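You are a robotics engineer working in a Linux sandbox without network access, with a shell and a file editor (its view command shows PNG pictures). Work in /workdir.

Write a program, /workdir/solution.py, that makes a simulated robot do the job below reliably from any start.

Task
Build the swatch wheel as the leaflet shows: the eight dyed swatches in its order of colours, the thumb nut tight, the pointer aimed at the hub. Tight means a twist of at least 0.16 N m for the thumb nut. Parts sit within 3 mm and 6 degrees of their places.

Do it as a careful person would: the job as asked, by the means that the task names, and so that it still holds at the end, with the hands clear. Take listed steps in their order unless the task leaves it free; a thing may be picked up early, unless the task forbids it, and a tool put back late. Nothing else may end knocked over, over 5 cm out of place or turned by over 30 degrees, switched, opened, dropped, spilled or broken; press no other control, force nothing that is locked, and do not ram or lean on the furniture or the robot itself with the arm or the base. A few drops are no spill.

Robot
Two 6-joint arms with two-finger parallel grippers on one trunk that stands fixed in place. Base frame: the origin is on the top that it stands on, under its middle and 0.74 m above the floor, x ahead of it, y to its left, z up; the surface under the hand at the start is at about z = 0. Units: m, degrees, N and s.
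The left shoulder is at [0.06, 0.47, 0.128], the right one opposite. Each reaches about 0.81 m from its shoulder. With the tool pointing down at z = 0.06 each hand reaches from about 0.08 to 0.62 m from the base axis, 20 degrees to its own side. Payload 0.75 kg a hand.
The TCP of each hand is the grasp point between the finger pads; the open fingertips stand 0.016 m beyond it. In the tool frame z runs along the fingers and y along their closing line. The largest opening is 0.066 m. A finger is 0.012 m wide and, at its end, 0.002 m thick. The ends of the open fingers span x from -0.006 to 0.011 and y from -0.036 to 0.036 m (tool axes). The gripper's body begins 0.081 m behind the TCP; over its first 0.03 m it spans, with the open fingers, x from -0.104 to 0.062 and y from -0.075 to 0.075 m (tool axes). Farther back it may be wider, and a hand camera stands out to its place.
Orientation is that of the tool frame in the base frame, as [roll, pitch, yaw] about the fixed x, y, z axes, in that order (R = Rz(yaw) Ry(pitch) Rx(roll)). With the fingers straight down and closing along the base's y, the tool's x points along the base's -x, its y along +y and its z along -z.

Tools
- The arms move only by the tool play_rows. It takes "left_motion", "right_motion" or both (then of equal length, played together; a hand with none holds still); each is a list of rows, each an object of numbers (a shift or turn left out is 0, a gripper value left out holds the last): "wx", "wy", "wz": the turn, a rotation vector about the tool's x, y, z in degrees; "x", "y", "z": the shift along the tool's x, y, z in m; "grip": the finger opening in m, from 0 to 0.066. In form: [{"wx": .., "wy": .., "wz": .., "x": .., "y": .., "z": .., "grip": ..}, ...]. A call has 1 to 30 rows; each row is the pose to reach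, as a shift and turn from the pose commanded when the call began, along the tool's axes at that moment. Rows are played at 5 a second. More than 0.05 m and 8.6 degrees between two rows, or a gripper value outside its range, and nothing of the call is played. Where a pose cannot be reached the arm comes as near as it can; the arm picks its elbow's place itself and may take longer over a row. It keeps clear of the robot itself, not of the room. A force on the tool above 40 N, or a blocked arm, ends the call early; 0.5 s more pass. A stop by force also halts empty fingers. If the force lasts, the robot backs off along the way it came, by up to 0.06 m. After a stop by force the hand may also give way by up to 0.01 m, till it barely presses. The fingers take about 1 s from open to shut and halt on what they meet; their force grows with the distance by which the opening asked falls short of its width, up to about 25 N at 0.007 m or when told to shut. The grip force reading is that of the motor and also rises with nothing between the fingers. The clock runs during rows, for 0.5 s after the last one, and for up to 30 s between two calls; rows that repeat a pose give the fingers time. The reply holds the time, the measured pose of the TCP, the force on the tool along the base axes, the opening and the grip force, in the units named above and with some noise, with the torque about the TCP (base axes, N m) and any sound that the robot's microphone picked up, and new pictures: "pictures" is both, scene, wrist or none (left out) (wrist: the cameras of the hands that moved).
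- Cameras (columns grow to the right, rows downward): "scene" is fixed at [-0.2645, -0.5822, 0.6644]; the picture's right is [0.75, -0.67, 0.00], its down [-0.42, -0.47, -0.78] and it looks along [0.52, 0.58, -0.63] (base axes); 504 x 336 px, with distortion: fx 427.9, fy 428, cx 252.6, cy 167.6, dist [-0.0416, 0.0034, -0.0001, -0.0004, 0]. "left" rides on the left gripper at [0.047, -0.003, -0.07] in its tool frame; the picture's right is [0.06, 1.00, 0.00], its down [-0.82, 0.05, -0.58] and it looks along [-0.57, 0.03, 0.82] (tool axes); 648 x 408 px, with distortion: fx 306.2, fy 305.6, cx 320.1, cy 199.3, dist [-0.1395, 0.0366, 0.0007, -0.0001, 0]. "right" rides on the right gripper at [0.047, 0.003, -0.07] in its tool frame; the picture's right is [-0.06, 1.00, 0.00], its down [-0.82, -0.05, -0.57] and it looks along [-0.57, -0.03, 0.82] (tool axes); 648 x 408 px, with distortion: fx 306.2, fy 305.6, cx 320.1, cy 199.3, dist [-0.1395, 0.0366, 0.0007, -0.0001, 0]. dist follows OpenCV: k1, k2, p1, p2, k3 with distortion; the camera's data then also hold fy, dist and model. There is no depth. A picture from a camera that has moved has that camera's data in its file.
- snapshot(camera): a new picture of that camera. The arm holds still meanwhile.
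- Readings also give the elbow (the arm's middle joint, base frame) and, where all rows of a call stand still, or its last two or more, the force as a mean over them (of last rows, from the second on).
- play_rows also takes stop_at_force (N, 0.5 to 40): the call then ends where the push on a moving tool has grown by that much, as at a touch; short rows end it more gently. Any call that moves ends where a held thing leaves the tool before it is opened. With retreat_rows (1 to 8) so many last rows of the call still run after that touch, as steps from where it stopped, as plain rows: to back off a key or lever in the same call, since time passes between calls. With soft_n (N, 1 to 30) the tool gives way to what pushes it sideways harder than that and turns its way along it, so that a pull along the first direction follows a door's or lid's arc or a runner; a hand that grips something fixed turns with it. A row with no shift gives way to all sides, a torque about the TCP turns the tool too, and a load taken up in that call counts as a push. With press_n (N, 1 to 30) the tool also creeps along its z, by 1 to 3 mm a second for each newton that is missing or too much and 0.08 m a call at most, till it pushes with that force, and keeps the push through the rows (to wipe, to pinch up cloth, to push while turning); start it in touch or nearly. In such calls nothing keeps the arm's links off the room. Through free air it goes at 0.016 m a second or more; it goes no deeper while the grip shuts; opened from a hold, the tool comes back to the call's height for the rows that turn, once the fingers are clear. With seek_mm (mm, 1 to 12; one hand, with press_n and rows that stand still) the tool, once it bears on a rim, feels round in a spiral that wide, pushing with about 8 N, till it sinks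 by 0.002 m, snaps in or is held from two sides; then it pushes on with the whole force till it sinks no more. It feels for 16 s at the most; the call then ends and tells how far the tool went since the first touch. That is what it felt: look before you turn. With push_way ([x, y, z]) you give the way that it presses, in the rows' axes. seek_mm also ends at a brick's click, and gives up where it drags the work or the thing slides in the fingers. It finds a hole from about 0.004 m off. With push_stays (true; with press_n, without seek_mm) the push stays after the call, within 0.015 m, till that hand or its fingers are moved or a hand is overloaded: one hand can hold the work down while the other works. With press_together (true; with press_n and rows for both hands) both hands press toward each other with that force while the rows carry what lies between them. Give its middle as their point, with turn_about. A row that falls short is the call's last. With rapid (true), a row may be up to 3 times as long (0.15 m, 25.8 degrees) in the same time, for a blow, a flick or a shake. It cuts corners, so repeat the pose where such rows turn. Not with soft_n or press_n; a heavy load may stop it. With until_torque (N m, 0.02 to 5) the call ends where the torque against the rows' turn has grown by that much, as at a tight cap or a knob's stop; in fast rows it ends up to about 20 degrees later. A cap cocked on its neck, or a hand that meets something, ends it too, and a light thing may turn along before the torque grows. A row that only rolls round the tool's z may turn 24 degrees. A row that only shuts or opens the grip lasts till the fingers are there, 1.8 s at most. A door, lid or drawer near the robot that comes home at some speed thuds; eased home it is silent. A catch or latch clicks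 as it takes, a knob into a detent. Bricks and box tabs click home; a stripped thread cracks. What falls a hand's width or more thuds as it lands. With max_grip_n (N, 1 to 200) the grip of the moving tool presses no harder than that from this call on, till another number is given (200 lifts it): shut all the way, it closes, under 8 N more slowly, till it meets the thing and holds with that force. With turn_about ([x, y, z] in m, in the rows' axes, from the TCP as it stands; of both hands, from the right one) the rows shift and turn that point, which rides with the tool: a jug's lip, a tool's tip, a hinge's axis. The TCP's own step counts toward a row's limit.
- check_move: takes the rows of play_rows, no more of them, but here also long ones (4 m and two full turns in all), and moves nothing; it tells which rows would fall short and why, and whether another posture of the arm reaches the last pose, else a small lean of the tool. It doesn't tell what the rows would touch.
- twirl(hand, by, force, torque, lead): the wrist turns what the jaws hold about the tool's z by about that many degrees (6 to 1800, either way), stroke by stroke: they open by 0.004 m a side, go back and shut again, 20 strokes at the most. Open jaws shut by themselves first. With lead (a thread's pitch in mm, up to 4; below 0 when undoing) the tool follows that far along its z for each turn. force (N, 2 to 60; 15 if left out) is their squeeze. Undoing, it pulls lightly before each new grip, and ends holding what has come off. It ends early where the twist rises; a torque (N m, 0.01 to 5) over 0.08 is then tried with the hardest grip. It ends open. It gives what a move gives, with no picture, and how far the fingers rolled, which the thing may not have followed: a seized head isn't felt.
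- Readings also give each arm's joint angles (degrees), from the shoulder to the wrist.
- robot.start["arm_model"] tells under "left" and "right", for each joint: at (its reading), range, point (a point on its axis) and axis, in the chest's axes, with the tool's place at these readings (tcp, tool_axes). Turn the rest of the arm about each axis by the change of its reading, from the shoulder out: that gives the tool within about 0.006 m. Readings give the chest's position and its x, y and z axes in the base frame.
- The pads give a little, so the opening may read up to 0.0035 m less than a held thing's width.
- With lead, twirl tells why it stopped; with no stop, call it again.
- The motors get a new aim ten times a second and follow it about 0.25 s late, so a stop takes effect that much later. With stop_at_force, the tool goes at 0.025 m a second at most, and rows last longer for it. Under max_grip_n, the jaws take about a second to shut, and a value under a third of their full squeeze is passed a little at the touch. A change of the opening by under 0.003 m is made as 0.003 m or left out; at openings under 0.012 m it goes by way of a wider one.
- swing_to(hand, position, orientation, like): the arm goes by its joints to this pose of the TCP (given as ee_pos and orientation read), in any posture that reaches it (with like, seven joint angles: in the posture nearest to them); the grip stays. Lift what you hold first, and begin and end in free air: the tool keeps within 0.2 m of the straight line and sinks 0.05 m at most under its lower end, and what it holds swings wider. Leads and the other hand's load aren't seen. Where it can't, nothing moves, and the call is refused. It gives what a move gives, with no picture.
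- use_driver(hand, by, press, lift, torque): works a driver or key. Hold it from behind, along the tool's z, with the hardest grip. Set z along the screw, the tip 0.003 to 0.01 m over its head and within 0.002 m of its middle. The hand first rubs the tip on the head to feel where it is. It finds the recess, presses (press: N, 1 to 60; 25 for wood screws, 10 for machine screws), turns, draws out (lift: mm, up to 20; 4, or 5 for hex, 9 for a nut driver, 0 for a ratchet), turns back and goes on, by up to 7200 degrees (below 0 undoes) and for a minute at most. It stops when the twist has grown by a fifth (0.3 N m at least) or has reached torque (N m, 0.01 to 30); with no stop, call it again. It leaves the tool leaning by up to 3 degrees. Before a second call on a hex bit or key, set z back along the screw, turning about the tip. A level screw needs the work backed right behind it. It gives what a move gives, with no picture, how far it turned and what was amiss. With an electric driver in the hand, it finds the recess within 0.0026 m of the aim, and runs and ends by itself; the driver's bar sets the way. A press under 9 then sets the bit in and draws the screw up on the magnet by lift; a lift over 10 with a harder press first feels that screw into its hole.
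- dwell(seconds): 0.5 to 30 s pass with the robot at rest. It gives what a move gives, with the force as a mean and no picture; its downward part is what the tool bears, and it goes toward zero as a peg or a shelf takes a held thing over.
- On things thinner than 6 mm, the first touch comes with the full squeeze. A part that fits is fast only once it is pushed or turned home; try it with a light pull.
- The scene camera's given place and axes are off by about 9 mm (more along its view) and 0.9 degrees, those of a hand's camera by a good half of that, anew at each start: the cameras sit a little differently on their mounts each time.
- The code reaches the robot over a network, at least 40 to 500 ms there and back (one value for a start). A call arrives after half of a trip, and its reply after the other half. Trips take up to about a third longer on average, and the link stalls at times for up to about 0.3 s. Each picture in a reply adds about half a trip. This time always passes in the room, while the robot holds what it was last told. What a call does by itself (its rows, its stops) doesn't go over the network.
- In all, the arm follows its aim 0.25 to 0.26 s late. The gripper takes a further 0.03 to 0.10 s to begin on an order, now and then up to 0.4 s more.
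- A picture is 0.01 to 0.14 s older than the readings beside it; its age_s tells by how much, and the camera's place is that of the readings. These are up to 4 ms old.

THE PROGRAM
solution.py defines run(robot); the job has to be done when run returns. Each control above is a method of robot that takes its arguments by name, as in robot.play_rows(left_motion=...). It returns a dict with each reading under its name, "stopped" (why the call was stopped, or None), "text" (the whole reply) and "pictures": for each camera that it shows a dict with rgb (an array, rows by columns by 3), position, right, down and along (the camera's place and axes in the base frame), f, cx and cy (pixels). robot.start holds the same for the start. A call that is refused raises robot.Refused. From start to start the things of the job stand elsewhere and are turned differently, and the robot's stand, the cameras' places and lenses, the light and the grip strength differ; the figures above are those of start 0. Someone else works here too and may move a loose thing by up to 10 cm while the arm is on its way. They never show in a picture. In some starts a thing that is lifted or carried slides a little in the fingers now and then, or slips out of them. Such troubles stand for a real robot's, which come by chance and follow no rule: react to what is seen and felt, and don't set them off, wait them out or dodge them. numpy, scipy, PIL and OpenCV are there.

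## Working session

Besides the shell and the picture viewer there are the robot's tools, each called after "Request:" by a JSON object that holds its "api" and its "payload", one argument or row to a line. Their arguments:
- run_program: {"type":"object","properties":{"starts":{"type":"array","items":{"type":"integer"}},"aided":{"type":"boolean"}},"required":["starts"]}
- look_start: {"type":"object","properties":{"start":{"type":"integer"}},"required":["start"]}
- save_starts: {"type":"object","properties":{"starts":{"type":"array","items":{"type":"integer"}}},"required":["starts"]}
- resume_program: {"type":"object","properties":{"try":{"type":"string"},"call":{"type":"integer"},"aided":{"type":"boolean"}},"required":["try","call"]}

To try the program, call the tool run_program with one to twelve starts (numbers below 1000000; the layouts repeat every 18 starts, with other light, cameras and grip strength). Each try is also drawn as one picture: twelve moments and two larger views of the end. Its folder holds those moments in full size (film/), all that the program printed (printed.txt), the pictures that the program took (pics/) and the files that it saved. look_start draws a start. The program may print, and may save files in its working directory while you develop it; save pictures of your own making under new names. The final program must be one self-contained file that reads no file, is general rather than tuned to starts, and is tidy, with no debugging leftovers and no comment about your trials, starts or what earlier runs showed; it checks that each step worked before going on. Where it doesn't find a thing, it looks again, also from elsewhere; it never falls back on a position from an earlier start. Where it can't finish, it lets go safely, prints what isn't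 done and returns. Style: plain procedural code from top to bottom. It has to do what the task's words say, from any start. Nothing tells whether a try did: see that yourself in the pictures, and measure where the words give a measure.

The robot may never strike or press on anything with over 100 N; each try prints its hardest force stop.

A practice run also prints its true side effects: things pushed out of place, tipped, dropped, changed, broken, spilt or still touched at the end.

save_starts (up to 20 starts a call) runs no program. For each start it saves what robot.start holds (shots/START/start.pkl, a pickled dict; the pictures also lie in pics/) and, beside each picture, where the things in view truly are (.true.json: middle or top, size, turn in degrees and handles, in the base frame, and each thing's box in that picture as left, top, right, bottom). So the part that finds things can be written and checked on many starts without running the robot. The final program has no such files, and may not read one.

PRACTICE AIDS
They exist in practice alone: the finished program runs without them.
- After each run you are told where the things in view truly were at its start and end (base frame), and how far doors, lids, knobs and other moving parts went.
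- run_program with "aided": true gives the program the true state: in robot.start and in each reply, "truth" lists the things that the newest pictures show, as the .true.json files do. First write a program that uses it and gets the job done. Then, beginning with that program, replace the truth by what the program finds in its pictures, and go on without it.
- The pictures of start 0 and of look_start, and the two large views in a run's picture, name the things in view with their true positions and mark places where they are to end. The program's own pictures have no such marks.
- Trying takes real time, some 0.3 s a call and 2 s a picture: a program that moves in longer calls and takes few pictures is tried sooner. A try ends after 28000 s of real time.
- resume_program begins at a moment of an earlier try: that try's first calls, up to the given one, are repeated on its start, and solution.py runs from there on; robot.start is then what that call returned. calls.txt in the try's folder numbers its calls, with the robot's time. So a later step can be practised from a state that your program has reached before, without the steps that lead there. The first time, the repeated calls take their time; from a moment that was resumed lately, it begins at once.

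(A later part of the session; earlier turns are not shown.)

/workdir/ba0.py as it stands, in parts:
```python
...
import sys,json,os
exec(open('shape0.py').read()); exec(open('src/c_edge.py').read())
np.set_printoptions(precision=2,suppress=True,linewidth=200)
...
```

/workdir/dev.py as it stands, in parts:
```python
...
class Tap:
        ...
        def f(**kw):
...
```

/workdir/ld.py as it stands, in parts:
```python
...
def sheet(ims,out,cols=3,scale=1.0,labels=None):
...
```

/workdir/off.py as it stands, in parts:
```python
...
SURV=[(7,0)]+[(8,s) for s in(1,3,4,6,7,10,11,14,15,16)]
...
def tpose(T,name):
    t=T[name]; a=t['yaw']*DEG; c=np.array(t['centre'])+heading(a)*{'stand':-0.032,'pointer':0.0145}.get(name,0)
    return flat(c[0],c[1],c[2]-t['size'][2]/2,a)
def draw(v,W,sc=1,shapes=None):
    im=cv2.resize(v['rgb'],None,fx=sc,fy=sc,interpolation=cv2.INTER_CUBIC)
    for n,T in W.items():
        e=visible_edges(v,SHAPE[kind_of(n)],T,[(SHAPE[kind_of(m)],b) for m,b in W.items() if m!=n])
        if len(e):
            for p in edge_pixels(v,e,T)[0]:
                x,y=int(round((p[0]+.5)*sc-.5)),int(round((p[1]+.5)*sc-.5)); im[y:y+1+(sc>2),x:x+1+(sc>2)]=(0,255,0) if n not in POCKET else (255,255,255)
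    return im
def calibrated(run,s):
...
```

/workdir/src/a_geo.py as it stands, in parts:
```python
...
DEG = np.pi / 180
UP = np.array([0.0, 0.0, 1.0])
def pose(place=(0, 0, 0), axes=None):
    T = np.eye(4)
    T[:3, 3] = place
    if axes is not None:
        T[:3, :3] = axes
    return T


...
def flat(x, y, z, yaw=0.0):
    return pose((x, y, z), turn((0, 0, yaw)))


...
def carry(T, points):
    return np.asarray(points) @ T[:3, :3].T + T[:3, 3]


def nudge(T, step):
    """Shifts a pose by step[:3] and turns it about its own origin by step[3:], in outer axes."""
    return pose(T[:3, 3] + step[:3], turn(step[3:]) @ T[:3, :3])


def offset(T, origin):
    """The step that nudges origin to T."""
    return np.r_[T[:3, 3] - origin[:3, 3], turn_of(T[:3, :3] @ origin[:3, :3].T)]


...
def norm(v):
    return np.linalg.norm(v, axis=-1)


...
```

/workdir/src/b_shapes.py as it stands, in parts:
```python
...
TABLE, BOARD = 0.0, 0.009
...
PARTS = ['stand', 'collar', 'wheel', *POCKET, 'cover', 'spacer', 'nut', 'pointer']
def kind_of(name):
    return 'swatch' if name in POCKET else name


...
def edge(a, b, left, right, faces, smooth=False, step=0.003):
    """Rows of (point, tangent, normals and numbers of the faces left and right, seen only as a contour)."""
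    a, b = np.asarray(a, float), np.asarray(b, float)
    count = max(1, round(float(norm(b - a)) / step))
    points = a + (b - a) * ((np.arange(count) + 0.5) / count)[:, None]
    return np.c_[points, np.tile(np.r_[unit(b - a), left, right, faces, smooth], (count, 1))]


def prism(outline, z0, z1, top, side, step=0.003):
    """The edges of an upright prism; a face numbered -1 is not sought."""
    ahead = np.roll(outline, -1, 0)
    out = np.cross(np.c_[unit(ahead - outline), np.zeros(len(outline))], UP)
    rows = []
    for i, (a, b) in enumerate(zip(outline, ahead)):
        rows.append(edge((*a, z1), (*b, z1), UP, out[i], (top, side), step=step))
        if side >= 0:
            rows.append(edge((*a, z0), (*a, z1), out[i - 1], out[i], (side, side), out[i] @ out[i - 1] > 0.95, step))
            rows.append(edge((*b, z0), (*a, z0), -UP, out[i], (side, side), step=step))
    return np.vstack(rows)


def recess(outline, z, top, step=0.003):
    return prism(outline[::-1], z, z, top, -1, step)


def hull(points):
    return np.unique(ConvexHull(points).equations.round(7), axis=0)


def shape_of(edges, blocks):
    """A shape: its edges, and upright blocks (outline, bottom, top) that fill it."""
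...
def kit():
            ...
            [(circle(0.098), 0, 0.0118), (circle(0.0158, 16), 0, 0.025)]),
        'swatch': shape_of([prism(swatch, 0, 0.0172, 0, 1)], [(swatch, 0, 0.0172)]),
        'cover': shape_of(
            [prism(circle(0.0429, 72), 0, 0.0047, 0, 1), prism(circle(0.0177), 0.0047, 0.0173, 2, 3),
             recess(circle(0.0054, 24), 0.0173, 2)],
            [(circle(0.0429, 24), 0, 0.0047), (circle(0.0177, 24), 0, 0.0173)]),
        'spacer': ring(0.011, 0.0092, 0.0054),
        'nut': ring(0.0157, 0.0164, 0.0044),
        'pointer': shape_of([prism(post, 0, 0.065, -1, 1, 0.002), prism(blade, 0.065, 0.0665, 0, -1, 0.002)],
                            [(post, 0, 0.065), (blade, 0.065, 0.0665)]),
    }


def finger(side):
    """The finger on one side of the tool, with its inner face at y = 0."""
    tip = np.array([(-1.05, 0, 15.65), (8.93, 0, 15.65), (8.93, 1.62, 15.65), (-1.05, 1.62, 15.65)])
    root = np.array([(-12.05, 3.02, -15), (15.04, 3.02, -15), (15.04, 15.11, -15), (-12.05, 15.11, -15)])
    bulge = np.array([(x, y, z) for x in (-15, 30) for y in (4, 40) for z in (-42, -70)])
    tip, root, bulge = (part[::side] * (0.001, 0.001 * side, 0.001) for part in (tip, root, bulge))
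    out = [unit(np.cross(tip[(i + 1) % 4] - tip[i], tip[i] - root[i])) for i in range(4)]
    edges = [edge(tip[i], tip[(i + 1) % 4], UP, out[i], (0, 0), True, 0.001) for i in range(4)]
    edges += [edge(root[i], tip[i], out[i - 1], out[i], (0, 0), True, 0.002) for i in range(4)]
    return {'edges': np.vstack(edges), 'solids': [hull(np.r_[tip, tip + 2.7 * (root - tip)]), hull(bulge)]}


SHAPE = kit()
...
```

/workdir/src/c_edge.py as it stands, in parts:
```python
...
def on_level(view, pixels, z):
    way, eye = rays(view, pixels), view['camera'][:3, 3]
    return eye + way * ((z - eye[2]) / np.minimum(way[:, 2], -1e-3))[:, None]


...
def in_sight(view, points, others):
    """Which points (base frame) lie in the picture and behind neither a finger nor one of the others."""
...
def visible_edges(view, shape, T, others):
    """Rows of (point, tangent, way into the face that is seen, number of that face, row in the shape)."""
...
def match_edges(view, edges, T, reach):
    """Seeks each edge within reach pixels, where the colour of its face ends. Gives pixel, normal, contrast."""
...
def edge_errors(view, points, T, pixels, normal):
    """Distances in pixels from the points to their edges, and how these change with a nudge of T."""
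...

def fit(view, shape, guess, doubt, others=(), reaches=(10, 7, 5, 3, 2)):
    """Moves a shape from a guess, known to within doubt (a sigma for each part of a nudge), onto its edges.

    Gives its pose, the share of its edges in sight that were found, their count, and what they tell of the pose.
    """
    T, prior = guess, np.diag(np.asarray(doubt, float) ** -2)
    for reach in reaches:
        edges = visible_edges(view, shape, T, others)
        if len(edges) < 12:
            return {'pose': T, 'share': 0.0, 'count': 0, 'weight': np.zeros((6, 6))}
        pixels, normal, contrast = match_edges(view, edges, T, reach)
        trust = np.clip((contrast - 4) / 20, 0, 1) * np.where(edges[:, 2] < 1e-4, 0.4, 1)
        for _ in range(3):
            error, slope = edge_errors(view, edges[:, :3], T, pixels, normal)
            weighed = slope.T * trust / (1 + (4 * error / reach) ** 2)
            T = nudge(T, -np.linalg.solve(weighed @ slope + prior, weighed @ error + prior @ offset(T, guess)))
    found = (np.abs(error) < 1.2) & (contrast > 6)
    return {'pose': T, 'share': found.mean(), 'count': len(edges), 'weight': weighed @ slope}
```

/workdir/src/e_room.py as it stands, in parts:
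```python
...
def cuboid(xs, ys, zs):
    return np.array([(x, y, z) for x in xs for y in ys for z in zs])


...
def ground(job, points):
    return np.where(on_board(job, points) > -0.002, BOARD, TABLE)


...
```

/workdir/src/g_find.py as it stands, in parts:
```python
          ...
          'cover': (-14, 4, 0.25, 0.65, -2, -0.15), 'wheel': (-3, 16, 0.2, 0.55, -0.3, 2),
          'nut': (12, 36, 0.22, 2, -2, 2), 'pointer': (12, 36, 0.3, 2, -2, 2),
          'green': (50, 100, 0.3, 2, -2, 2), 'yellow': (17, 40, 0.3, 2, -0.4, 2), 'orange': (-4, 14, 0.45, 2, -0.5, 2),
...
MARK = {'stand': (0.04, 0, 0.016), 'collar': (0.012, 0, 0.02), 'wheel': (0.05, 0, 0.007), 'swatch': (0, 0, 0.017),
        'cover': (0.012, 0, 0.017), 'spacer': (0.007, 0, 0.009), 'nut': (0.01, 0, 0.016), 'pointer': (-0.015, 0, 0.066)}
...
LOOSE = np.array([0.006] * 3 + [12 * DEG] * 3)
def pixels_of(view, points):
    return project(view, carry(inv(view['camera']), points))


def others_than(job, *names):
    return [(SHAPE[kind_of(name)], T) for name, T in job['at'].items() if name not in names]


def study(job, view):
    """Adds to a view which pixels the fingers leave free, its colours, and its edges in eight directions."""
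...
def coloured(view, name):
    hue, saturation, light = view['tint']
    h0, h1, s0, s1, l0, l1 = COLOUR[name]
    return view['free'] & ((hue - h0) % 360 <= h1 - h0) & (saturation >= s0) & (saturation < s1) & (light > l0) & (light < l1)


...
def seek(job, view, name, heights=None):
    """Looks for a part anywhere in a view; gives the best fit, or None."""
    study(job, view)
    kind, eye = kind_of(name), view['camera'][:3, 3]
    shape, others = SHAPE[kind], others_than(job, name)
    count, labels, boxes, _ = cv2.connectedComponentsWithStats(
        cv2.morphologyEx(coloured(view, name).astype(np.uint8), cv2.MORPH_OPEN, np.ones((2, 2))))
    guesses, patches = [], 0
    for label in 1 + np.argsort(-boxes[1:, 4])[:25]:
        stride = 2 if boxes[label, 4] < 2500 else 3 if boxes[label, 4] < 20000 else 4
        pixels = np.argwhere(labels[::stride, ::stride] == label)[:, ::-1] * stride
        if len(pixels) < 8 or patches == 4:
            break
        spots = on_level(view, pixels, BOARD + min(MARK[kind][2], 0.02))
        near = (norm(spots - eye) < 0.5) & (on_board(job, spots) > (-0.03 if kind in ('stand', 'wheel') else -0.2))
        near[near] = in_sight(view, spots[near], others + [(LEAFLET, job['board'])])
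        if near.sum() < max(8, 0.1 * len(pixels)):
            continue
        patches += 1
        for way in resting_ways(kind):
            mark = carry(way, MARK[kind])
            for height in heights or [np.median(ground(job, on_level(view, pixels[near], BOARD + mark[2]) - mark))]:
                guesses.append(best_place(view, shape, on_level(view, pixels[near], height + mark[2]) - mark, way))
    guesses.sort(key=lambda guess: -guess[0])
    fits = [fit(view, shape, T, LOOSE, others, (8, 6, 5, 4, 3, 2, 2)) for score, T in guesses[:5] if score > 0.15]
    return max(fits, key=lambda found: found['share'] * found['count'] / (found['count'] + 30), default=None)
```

```bash
cd /workdir && sleep 20; cat tmp/o0.txt tmp/o1.txt | grep -E "board|pointer|wheel|Error" | cut -c1-150; python3 - <<'E'
exec(open('off.py').read())
ims=[];lab=[]
for s in (3,6,7,10,15,16):
    job,V,T,G=calibrated(8,s); c=carry(G,T['pointer']['centre']); print(s,{k:v for k,v in T['pointer'].items() if k not in('name','box')}); k=0
    for i,v in enumerate(V):
        p=pixels_of(v,c[None])[0]
        if in_sight(v,c[None],[])[0] and norm(c-v['camera'][:3,3])<.45 and k<4 and v['gap']>.06:
            k+=1; ims.append(cv2.resize(cv2.getRectSubPix(v['rgb'],(110,110),tuple(map(float,p))),None,fx=2,fy=2,interpolation=cv2.INTER_CUBIC)); lab.append(f'{s} v{i}')
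sheet(ims,'tmp/a.png',7,1,lab)
E
```

```text
0 board [-1.33  0.53  0.    0.    0.    0.27] 2.4
  wheel    t0 5.3s good 0.74/706  BAD 
  pointer  t0 6.9s good 0.82/162 0.81/151  BAD 0.83/78/331 0.83/46/124 0.68/124/391 0.67/39/370 0.64/124/39
3 board [ 0.01  1.89  0.    0.    0.   -0.08] 2.2
  wheel    t0 5.5s good 0.71/698 0.71/505 0.70/384 0.69/723  BAD 
  pointer  t90 6.8s good 1.00/78  BAD 0.74/116/33 0.69/96/615 0.69/124/403 0.67/112/234 0.61/80/82
6 board [ 0.33 -1.36  0.    0.    0.   -0.35] 2.1
  wheel    t0 5.6s good 0.79/632 0.78/354 0.76/632 0.74/728 0.74/110  BAD 
  pointer  t90 5.5s good 0.99/117 0.91/99 0.60/124  BAD 0.67/86/11 0.66/151/425 0.64/55/165
10 board [ 1.12 -2.64  0.    0.    0.   -0.41] 2.1
  wheel    t0 5.5s good 0.77/552 0.76/629 0.72/670 0.64/213  BAD 
  pointer  t90 4.5s good 0.57/138  BAD 0.99/110/16 0.69/81/331 0.62/134/355
14 board [-1.84  1.38  0.    0.    0.    0.01] 2.2
  wheel    t0 5.9s good 0.84/159 0.78/551 0.78/441 0.75/323 0.72/627  BAD 
  pointer  t0 5.6s good 0.84/143 0.84/123 0.73/162  BAD 0.86/116/255 0.75/121/264 0.74/138/260 0.68/47/87 0.64/124/3
16 board [-0.2  -0.15  0.    0.    0.   -0.3 ] 2.1
  wheel    t0 5.6s good 0.79/512 0.79/424 0.78/466 0.77/487 0.76/703 0.71/640  BAD 
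  pointer  t90 3.4s good   BAD 0.80/124/313 0.72/65/181 0.70/99/377
1 board [-0.95 -0.86  0.    0.    0.   -0.14] 2.5
  wheel    t0 5.3s good 0.80/587 0.74/626  BAD 
  pointer  t0 5.9s good 0.99/122 0.93/123 0.88/162 0.77/141  BAD 0.66/88/282 0.61/61/122
4 board [-1.8  -1.69  0.    0.    0.    0.27] 2.1
  wheel    t0 5.4s good 0.75/704  BAD 
  pointer  t0 7.2s good 0.99/67 0.97/123 0.92/121 0.85/148 0.78/162  BAD 0.69/87/92 0.68/124/253 0.64/22/320 0.63/138/306
7 board [-1.4   1.93  0.    0.    0.   -0.14] 2.3
  wheel    t0 5.7s good 0.79/309 0.73/716 0.51/595  BAD 
  pointer  t90 6.8s good   BAD 0.84/99/10 0.79/58/134 0.74/131/129 0.73/124/18 0.69/99/12
11 board [ 0.65 -0.64  0.    0.    0.   -0.48] 2.1
  wheel    t0 5.4s good 0.80/544 0.77/253 0.77/179 0.76/728 0.76/192 0.73/650  BAD 
  pointer  t0 5.6s good   BAD 0.84/103/208 0.80/76/140 0.79/71/134 0.74/123/11 0.67/153/14
15 board [ 1.44 -0.66  0.    0.    0.   -0.56] 2.2
  wheel    t0 5.2s good 0.79/528 0.77/624 0.74/266 0.74/574  BAD 
  pointer  t90 7.5s good   BAD 0.76/91/356 0.74/27/430 0.67/145/363 0.67/39/439
3 {'centre': [0.511, -0.407, 0.007], 'size': [0.043, 0.014, 0.067], 'yaw': -169.0, 'tilt': 90, 'foot_top_z': [0.0, 0.014]}
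6 {'centre': [0.371, -0.449, 0.007], 'size': [0.043, 0.014, 0.067], 'yaw': -27.0, 'tilt': 90, 'foot_top_z': [0.0, 0.014]}
7 {'centre': [0.537, -0.304, 0.007], 'size': [0.043, 0.014, 0.067], 'yaw': 81.0, 'tilt': 90, 'foot_top_z': [0.0, 0.014]}
10 {'centre': [0.501, -0.387, 0.007], 'size': [0.043, 0.014, 0.067], 'yaw': -55.0, 'tilt': 90, 'foot_top_z': [0.0, 0.014]}
15 {'centre': [0.454, -0.468, 0.022], 'size': [0.043, 0.014, 0.067], 'yaw': -118.0, 'tilt': 90, 'foot_top_z': [0.0, 0.043]}
16 {'centre': [0.41, -0.397, 0.022], 'size': [0.043, 0.014, 0.067], 'yaw': -22.0, 'tilt': 90, 'foot_top_z': [0.0, 0.043]}
```

View /workdir/tmp/a.png

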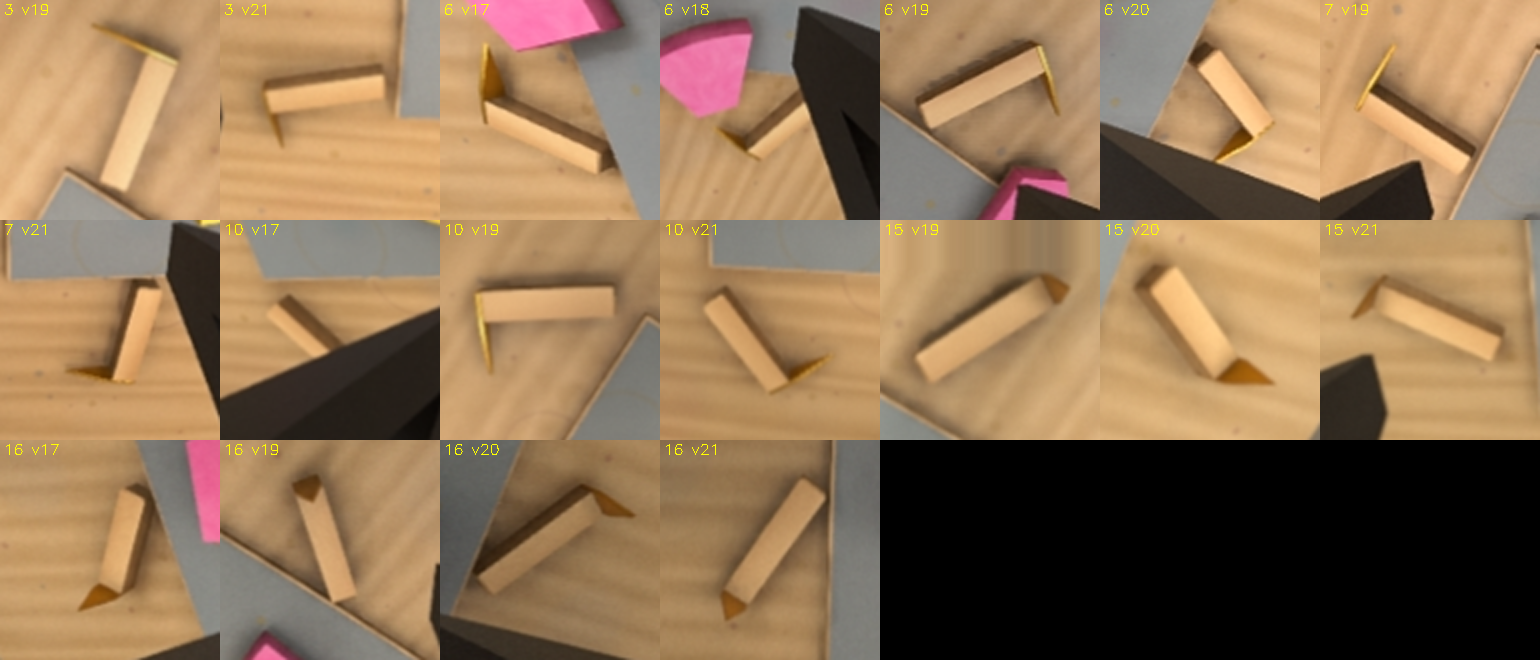

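```bash
cd /workdir && python3 - <<'E'
s=open('src/b_shapes.py').read()
old=s[s.index("        'pointer': shape_of("):s.index("    }\n\n\ndef finger")]
s=s.replace(old,"""        'pointer': shape_of(
            [prism(post, 0, 0.065, -1, 1, 0.002), prism(blade, 0.065, 0.0665, 0, -1, 0.002),
             *[edge((*b, 0.065), (*a, 0.065), -UP, UP * 0, (2, -1), step=0.002) for a, b in zip(blade[1:], np.roll(blade, -1, 0)[1:])]],
            [(post, 0, 0.065), (blade, 0.065, 0.0665)]),
""")
open('src/b_shapes.py','w').write(s)
s=open('src/c_edge.py').read()
s=s.replace("found = (np.abs(error) < 1.2) & (contrast > 6)","found = (np.abs(error) < 1.2) * np.clip((contrast - 4) / 8, 0, 1)")
open('src/c_edge.py','w').write(s)
s=open('src/g_find.py').read()
s=s.replace("'pointer': (12, 36, 0.3, 2, -2, 2)","'pointer': (2, 36, 0.47, 2, -2, 2)")
s=s.replace("""cv2.connectedComponentsWithStats(
        cv2.morphologyEx(coloured(view, name).astype(np.uint8), cv2.MORPH_OPEN, np.ones((2, 2))))""","cv2.connectedComponentsWithStats(coloured(view, name).astype(np.uint8))")
s=s.replace("stride = 2 if boxes[label, 4] < 2500 else 3 if boxes[label, 4] < 20000 else 4","stride = 1 + np.searchsorted((150, 2500, 20000), boxes[label, 4])")
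s=s.replace("spots = on_level(view, pixels, BOARD + min(MARK[kind][2], 0.02))","spots = on_level(view, pixels, BOARD)")
s=s.replace("""            for height in heights or [np.median(ground(job, on_level(view, pixels[near], BOARD + mark[2]) - mark))]:
""","""            for height in heights or np.unique(ground(job, on_level(view, pixels[near], BOARD + mark[2]) - mark)):
""")
s+='''def refit(job, view, name, T, doubt=NEAR):
    """Fits a part in a view, starting from about where it is."""
    if norm(T[:3, 3] - view['camera'][:3, 3]) > 0.45:
        return {'pose': T, 'share': 0.0, 'count': 0}
    return fit(view, SHAPE[kind_of(name)], T, doubt, others_than(job, name))


def find(job, views, name):
    """Looks for a part in views and keeps the pose that most of them bear out; tells whether there is one."""
    best = 12
    for view in views:
        found = seek(job, view, name)
        if found is None or found['share'] < 0.55:
            continue
        fits = [found if other is view else refit(job, other, name, found['pose']) for other in views]
        support = sum((each['share'] - 0.5) * min(each['count'], 100) for each in fits)
        if DBG: DBG(name, found, support)
        if support > best:
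            best, job['at'][name] = support, found['pose']
        if best > 70:
            break
    return best > 12


'''
s=s.replace("LOOSE = ","DBG = None\nNEAR = np.array([0.003] * 3 + [3 * DEG] * 3)\nLOOSE = ")
open('src/g_find.py','w').write(s)
E
cat > t4.py <<'E'
exec(open('off.py').read())
for run,s in SURV[int(sys.argv[1])::2]:
    job,V,T,G=calibrated(run,s); V=[v for v in V if v['gap']>.06]
    at=job['at']; job['at']={'stand':at['stand']}; t=time.time(); print(s)
    for n in PARTS[1:]:
        t=time.time(); c=carry(G,T[n]['centre']); out=[]
        def err(P): cs=SHAPE[kind_of(n)]['corners']; return norm(carry(P,(cs.min(0)+cs.max(0))/2)-c)*1e3
        DBG=lambda n,f,su: out.append(f"{f['share']:.2f}/{su:.0f}/{err(f['pose']):.0f}mm")
        ok=find(job,V,n)
        if n in('pointer','wheel') or not ok or len(out)>2 or err(job['at'][n])>4: print(f"  {n:8s} t{T[n]['tilt']:.0f} {time.time()-t:.1f}s",ok and round(err(job['at'][n])),' '.join(out),flush=True)
E
export OMP_NUM_THREADS=1 OPENBLAS_NUM_THREADS=1; python3 t4.py 0 > tmp/o0.txt 2>&1 & timeout 550 python3 t4.py 1 > tmp/o1.txt 2>&1; wait; cat tmp/o0.txt tmp/o1.txt
```

```text
0
  wheel    t0 2.2s 1 0.74/107/1mm
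  orange   t14 2.1s 1 0.61/-106/342mm 0.66/-10/12mm 0.79/-0/13mm 0.93/200/1mm
  pointer  t0 2.9s 1 0.59/9/985mm 0.79/67/1mm
3
  collar   t20 0.3s 5 0.92/237/5mm
  wheel    t0 2.9s 1 0.71/54/2mm 0.75/72/1mm
  purple   t0 0.3s 8 0.96/133/8mm
  spacer   t0 0.3s 6 0.64/375/6mm
  pointer  t90 1.9s 9 0.65/83/9mm
6
  wheel    t0 1.8s 2 0.74/149/2mm
  yellow   t0 1.3s 6 0.92/212/6mm
  orange   t0 1.7s 6 0.94/185/6mm
  spacer   t0 0.3s 7 0.74/123/7mm
  pointer  t90 4.7s 10 0.57/5/895mm 0.61/57/9mm 0.64/47/7mm 0.57/26/6mm 0.85/77/10mm
10
  collar   t18 0.2s 7 0.87/237/7mm
  wheel    t0 1.9s 2 0.73/139/2mm
  orange   t0 2.0s 5 0.58/-116/393mm 0.98/217/5mm
  spacer   t0 0.2s 6 0.83/182/6mm
  pointer  t90 4.2s 5 0.63/-16/845mm 0.57/-61/14mm 0.58/-64/16mm 0.86/49/5mm
14
  collar   t22 0.2s 5 0.93/274/5mm
  wheel    t0 1.8s 1 0.69/141/1mm
  purple   t22 0.2s 8 0.87/127/8mm
  pointer  t0 2.8s 1 0.69/28/438mm 0.83/45/7mm 0.71/137/1mm
16
  wheel    t0 0.8s 0 0.76/176/0mm
  yellow   t0 1.1s 6 0.90/113/6mm
  spacer   t0 0.2s 4 0.76/99/4mm
  pointer  t90 2.4s 2 0.63/-140/431mm 0.79/-29/369mm 0.58/8/1090mm 0.68/107/2mm
1
  wheel    t0 2.0s 1 0.80/71/1mm
  orange   t0 1.7s 1 0.56/-67/419mm 0.70/-69/414mm 0.94/221/1mm
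  spacer   t0 0.4s 7 0.61/6/279mm 0.78/150/7mm
  pointer  t0 3.0s 1 0.57/-8/585mm 0.57/7/972mm 0.88/154/1mm
4
  collar   t24 0.2s 6 0.92/291/6mm
  wheel    t0 2.3s 1 0.74/107/1mm
  red      t0 0.2s 8 0.94/271/8mm
  purple   t0 0.2s 9 0.96/123/9mm
  spacer   t0 0.4s 6 0.77/19/252mm 0.80/146/6mm
  pointer  t0 2.9s 1 0.55/5/599mm 0.65/15/921mm 0.56/-20/949mm 0.97/182/1mm
7
  collar   t0 0.3s 8 0.76/165/8mm
  wheel    t0 7.8s 3 0.73/45/1mm 0.79/51/3mm
  purple   t0 0.2s 9 0.94/138/9mm
  pointer  t90 3.1s 6 0.58/-9/64mm 0.87/52/6mm 0.63/-15/14mm
11
  collar   t23 0.2s 5 0.90/315/5mm
  wheel    t0 1.7s 1 0.75/126/1mm
  orange   t0 0.9s 8 0.60/-32/383mm 0.94/234/8mm
  purple   t21 0.3s 9 0.88/127/9mm
  pointer  t0 4.0s False 0.78/-30/417mm 0.57/-20/44mm 0.69/-15/27mm 0.72/7/14mm
15
  wheel    t0 2.2s 1 0.76/78/1mm
  orange   t12 0.3s 7 0.96/234/7mm
  spacer   t0 0.2s 7 0.75/385/7mm
  pointer  t90 4.0s 2 0.57/-77/456mm 0.76/-35/42mm 0.90/40/1mm 0.61/42/2mm
```

```bash
cd /workdir && python3 - <<'E'
s=open('src/c_edge.py').read()
s=s[:s.index('def fit(')]+'''def fit(views, shape, guess, doubt, others=(), reaches=(10, 7, 5, 3, 2)):
    """Moves a shape from a guess, known to within doubt (a sigma for each part of a nudge), onto its edges.

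    Gives its pose, the share of its edges in sight that were found, their count, and what they tell of the pose.
    """
    T, prior = guess, np.diag(np.asarray(doubt, float) ** -2)
    for reach in reaches:
        sights = [(view, visible_edges(view, shape, T, others)) for view in views]
        matches = [(view, edges[:, :3], *match_edges(view, edges, T, reach)) for view, edges in sights if len(edges) > 11]
        if not matches:
            return {'pose': T, 'share': 0.0, 'count': 0, 'weight': np.zeros((6, 6))}
        contrast = np.concatenate([match[4] for match in matches])
        # Shadow blurs the edges on which a thing stands.
        trust = np.clip((contrast - 4) / 20, 0, 1) * np.concatenate([np.where(m[1][:, 2] < 1e-4, 0.4, 1) for m in matches])
        for _ in range(3):
            errors = [edge_errors(view, points, T, pixels, normal) for view, points, pixels, normal, _ in matches]
            error, slope = map(np.concatenate, zip(*errors))
            weighed = slope.T * trust / (1 + (4 * error / reach) ** 2)
            T = nudge(T, -np.linalg.solve(weighed @ slope + prior, weighed @ error + prior @ offset(T, guess)))
    found = (np.abs(error) < 1.2) * np.clip((contrast - 4) / 8, 0, 1)
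    return {'pose': T, 'share': found.mean(), 'count': len(found), 'weight': weighed @ slope}


'''
open('src/c_edge.py','w').write(s)
s=open('src/g_find.py').read()
s=s.replace("""    fits = [fit(view, shape, T, LOOSE, others, (8, 6, 5, 4, 3, 2, 2)) for score, T in guesses[:5] if score > 0.15]
    return max(fits, key=lambda found: found['share'] * found['count'] / (found['count'] + 30), default=None)
""","""    fits = [fit([view], shape, T, LOOSE if heights else LEVEL, others, (6, 4, 3, 2)) for score, T in guesses[:6] if score > 0.15]
    if fits and max(map(merit, fits)) < 0.7 and kind != 'pointer':
        fits += [fit([view], shape, T, LOOSE, others, (8, 6, 5, 4, 3, 2, 2)) for _, T in guesses[:3]]
    return max(fits, key=merit, default=None)


def merit(found):
    return found['share'] * found['count'] / (found['count'] + 20)
""")
s=s[:s.index('def refit(')]+'''def close_to(views, T):
    return [view for view in views if norm(T[:3, 3] - view['camera'][:3, 3]) < 0.45]


def refit(job, views, name, T, doubt=NEAR, reaches=(10, 7, 5, 3, 2)):
    """Fits a part in views, starting from about where it is."""
    return fit(close_to(views, T), SHAPE[kind_of(name)], T, doubt, others_than(job, name), reaches)


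def find(job, views, name):
    """Looks for a part in views and keeps the pose that most of them bear out; tells whether there is one."""
    best = 12
    for view in views:
        found = seek(job, view, name)
        if found is None or found['share'] < 0.55:
            continue
        T = refit(job, views, name, found['pose'], LOOSE)['pose']
        fits = [refit(job, [other], name, T, NEAR / 3, (4, 3, 2)) for other in views]
        support = sum((each['share'] - 0.5) * min(each['count'], 100) for each in fits)
        if DBG: DBG(name, dict(found, pose=T), support)
        if support > best:
            best, job['at'][name] = support, T
        if best > 70:
            break
    return best > 12


'''
s=s.replace("LOOSE = ","LEVEL = np.array([0.004, 0.004, 0.0004, 0.3 * DEG, 0.3 * DEG, 8 * DEG])\nLOOSE = ")
open('src/g_find.py','w').write(s)
E
export OMP_NUM_THREADS=1 OPENBLAS_NUM_THREADS=1; python3 t4.py 0 > tmp/o0.txt 2>&1 & timeout 550 python3 t4.py 1 > tmp/o1.txt 2>&1; wait; cat tmp/o0.txt tmp/o1.txt; python3 - <<'E'
exec(open('off.py').read())
ims=[];lab=[]
for s in (11,7):
    job,V,T,G=calibrated(8,s); c=carry(G,T['pointer']['centre']); k=0; job['at'].pop('pointer',0); find(job,V,'pointer')
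    for i,v in enumerate(V):
        p=pixels_of(v,c[None])[0]
        if in_sight(v,c[None],[])[0] and norm(c-v['camera'][:3,3])<.5 and k<4 and v['gap']>.06:
            study(job,v); k+=1
            for im in (cv2.resize(v['rgb'],None,fx=2,fy=2),cv2.resize(v['rgb']*~coloured(v,'pointer')[...,None],None,fx=2,fy=2),draw(v,{'pointer':job['at'].get('pointer',flat(0,0,0))},2)):
                ims.append(cv2.getRectSubPix(im,(220,220),tuple(map(float,2*p)))); lab.append(f'{s} v{i}')
sheet(ims,'tmp/a.png',6,1,lab)
E
```

```text
0
  wheel    t0 2.6s 1 0.74/109/1mm
  orange   t14 2.7s 1 0.61/-120/338mm 0.66/-20/9mm 0.79/-4/8mm 0.93/203/1mm
  pointer  t0 3.9s 11 0.66/-30/376mm 0.55/-17/382mm 0.78/12/11mm
3
  wheel    t0 2.7s 1 0.71/73/1mm
  pointer  t90 3.6s 1 1.00/51/1mm 0.69/-3/5mm
6
  wheel    t0 2.2s 1 0.73/127/1mm
  pointer  t90 5.0s 5 0.63/11/4mm 0.55/-56/19mm 0.70/25/5mm 0.57/-39/3mm
10
  wheel    t0 2.1s 1 0.73/113/1mm
  pointer  t90 4.2s 2 0.67/-31/13mm 0.64/20/2mm
14
  wheel    t0 2.4s 0 0.71/122/0mm
  pointer  t0 2.4s 1 0.73/134/1mm
16
  wheel    t0 1.1s 1 0.76/176/1mm
  pointer  t90 1.9s 2 0.66/106/2mm
1
  wheel    t0 2.4s 0 0.80/70/0mm
  pointer  t0 3.1s 1 0.59/2/1071mm 0.89/155/1mm
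4
  wheel    t0 2.7s 1 0.75/108/1mm
  pointer  t0 2.7s 1 0.97/182/1mm
7
  wheel    t0 9.0s 1 0.73/45/1mm 0.80/46/1mm
  pointer  t90 3.1s 2 0.55/8/959mm 0.72/45/2mm 0.57/-3/4mm
11
  wheel    t0 2.1s 1 0.76/96/1mm
  pointer  t0 3.5s False 0.65/-8/22mm 0.75/-15/9mm
15
  wheel    t0 2.5s 1 0.76/78/1mm
  pointer  t90 3.8s False 0.81/-48/10mm 0.88/6/3mm
```

View /workdir/tmp/a.png

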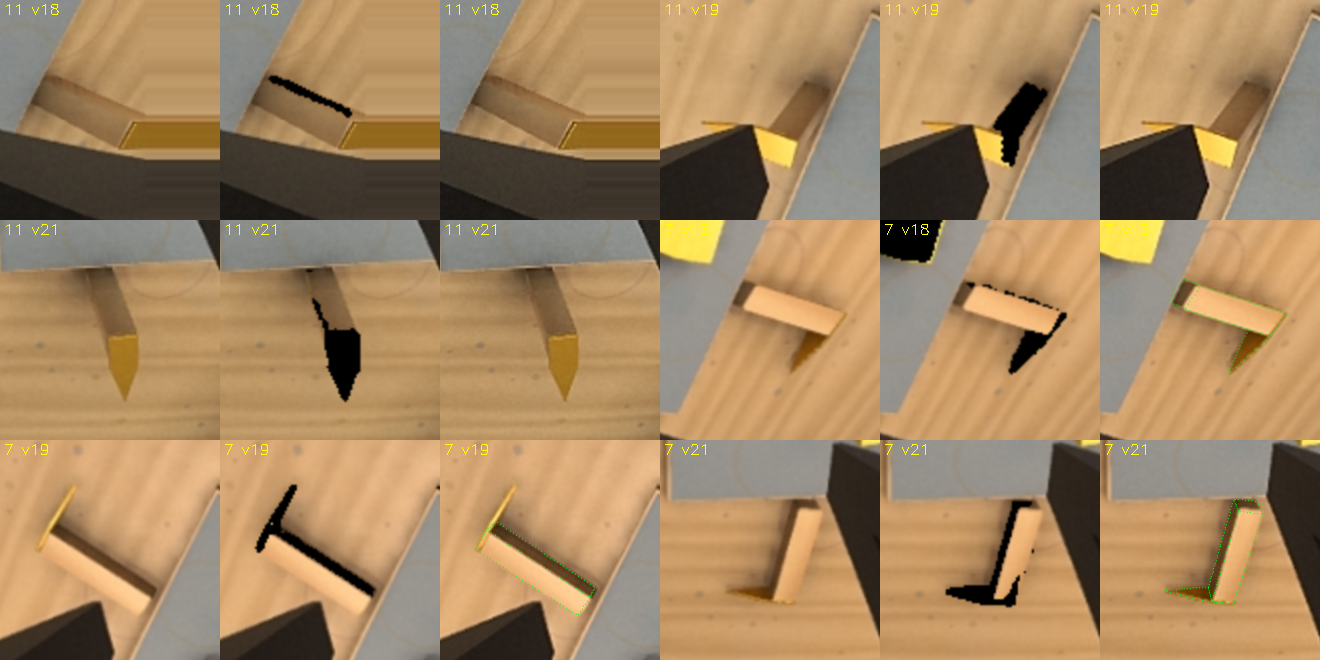

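```bash
cd /workdir && python3 - <<'E'
s=open('src/b_shapes.py').read()
old=s[s.index("    rows = []\n    for i, (a, b) in enumerate(zip(outline, ahead))"):s.index("def recess")]
s=s.replace(old,"""    smooth = (out * np.roll(out, 1, 0)).sum(1) > 0.95
    sides = np.where(side < 0, side, side + 10 * np.cumsum(~smooth))
    rows = []
    for i, (a, b) in enumerate(zip(outline, ahead)):
        rows.append(edge((*a, z1), (*b, z1), UP, out[i], (top, sides[i]), step=step))
        if side >= 0:
            rows.append(edge((*a, z0), (*a, z1), out[i - 1], out[i], (sides[i - 1], sides[i]), smooth[i], step))
            rows.append(edge((*b, z0), (*a, z0), -UP, out[i], (9, sides[i]), step=step))
    return np.vstack(rows)


""")
open('src/b_shapes.py','w').write(s)
s=open('src/g_find.py').read()
s=s.replace("""    return [(SHAPE[kind_of(name)], T) for name, T in job['at'].items() if name not in names]""","""    return [(SLAB, job['board'])] + [(SHAPE[kind_of(name)], T) for name, T in job['at'].items() if name not in names]""")
s=s.replace("DBG = None","SLAB = {'solids': [hull(cuboid((-0.148, 0.148), (-0.428, 0.428), (0, BOARD - 0.004)))]}\nDBG = None")
open('src/g_find.py','w').write(s)
E
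cat > t5.py <<'E'
exec(open('off.py').read())
ims=[];lab=[]
for run,s in SURV:
    job,V,T,G=calibrated(run,s); V=[v for v in V if v['gap']>.06]; c=carry(G,T['pointer']['centre']); job['at'].pop('pointer',0); out=[]; n='pointer'
    V=[v for v in V if v['hand']=='right'][3:]
    for m in PARTS[:-1]:
        if m not in job['at']: job['at'][m]=G@tpose(T,m)
    def err(P): cs=SHAPE[kind_of(n)]['corners']; return norm(carry(P,(cs.min(0)+cs.max(0))/2)-c)*1e3
    DBG=lambda n,f,su: out.append(f"{f['share']:.2f}/{su:.0f}/{err(f['pose']):.0f}mm")
    t=time.time(); ok=find(job,V,n); print(s,ok and round(err(job['at'][n])),f'{time.time()-t:.1f}s',*out); k=0
    for i,v in enumerate(V):
        p=pixels_of(v,c[None])[0]
        if in_sight(v,c[None],[])[0] and norm(c-v['camera'][:3,3])<.45 and k<3:
            k+=1; ims.append(cv2.getRectSubPix(draw(v,{'pointer':job['at'].get('pointer',flat(0,0,0))},2),(200,200),tuple(map(float,2*p)))); lab.append(f'{s} v{i}')
sheet(ims,'tmp/a.png',9,1,lab)
E
python3 t5.py
```

```text
0 1 1.5s 0.80/82/1mm
1 1 0.7s 0.90/159/1mm
3 0 0.9s 0.90/132/0mm
4 1 0.7s 0.97/190/1mm
6 2 0.8s 0.85/140/2mm
7 0 1.4s 0.58/-28/61mm 0.84/126/0mm
10 2 2.3s 0.99/43/1mm 0.64/55/2mm 0.75/55/2mm
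11 10 1.9s 0.65/-1/22mm 0.75/31/10mm
14 1 0.6s 0.90/153/1mm
15 2 0.6s 0.91/109/2mm
16 1 0.7s 0.92/152/1mm
```

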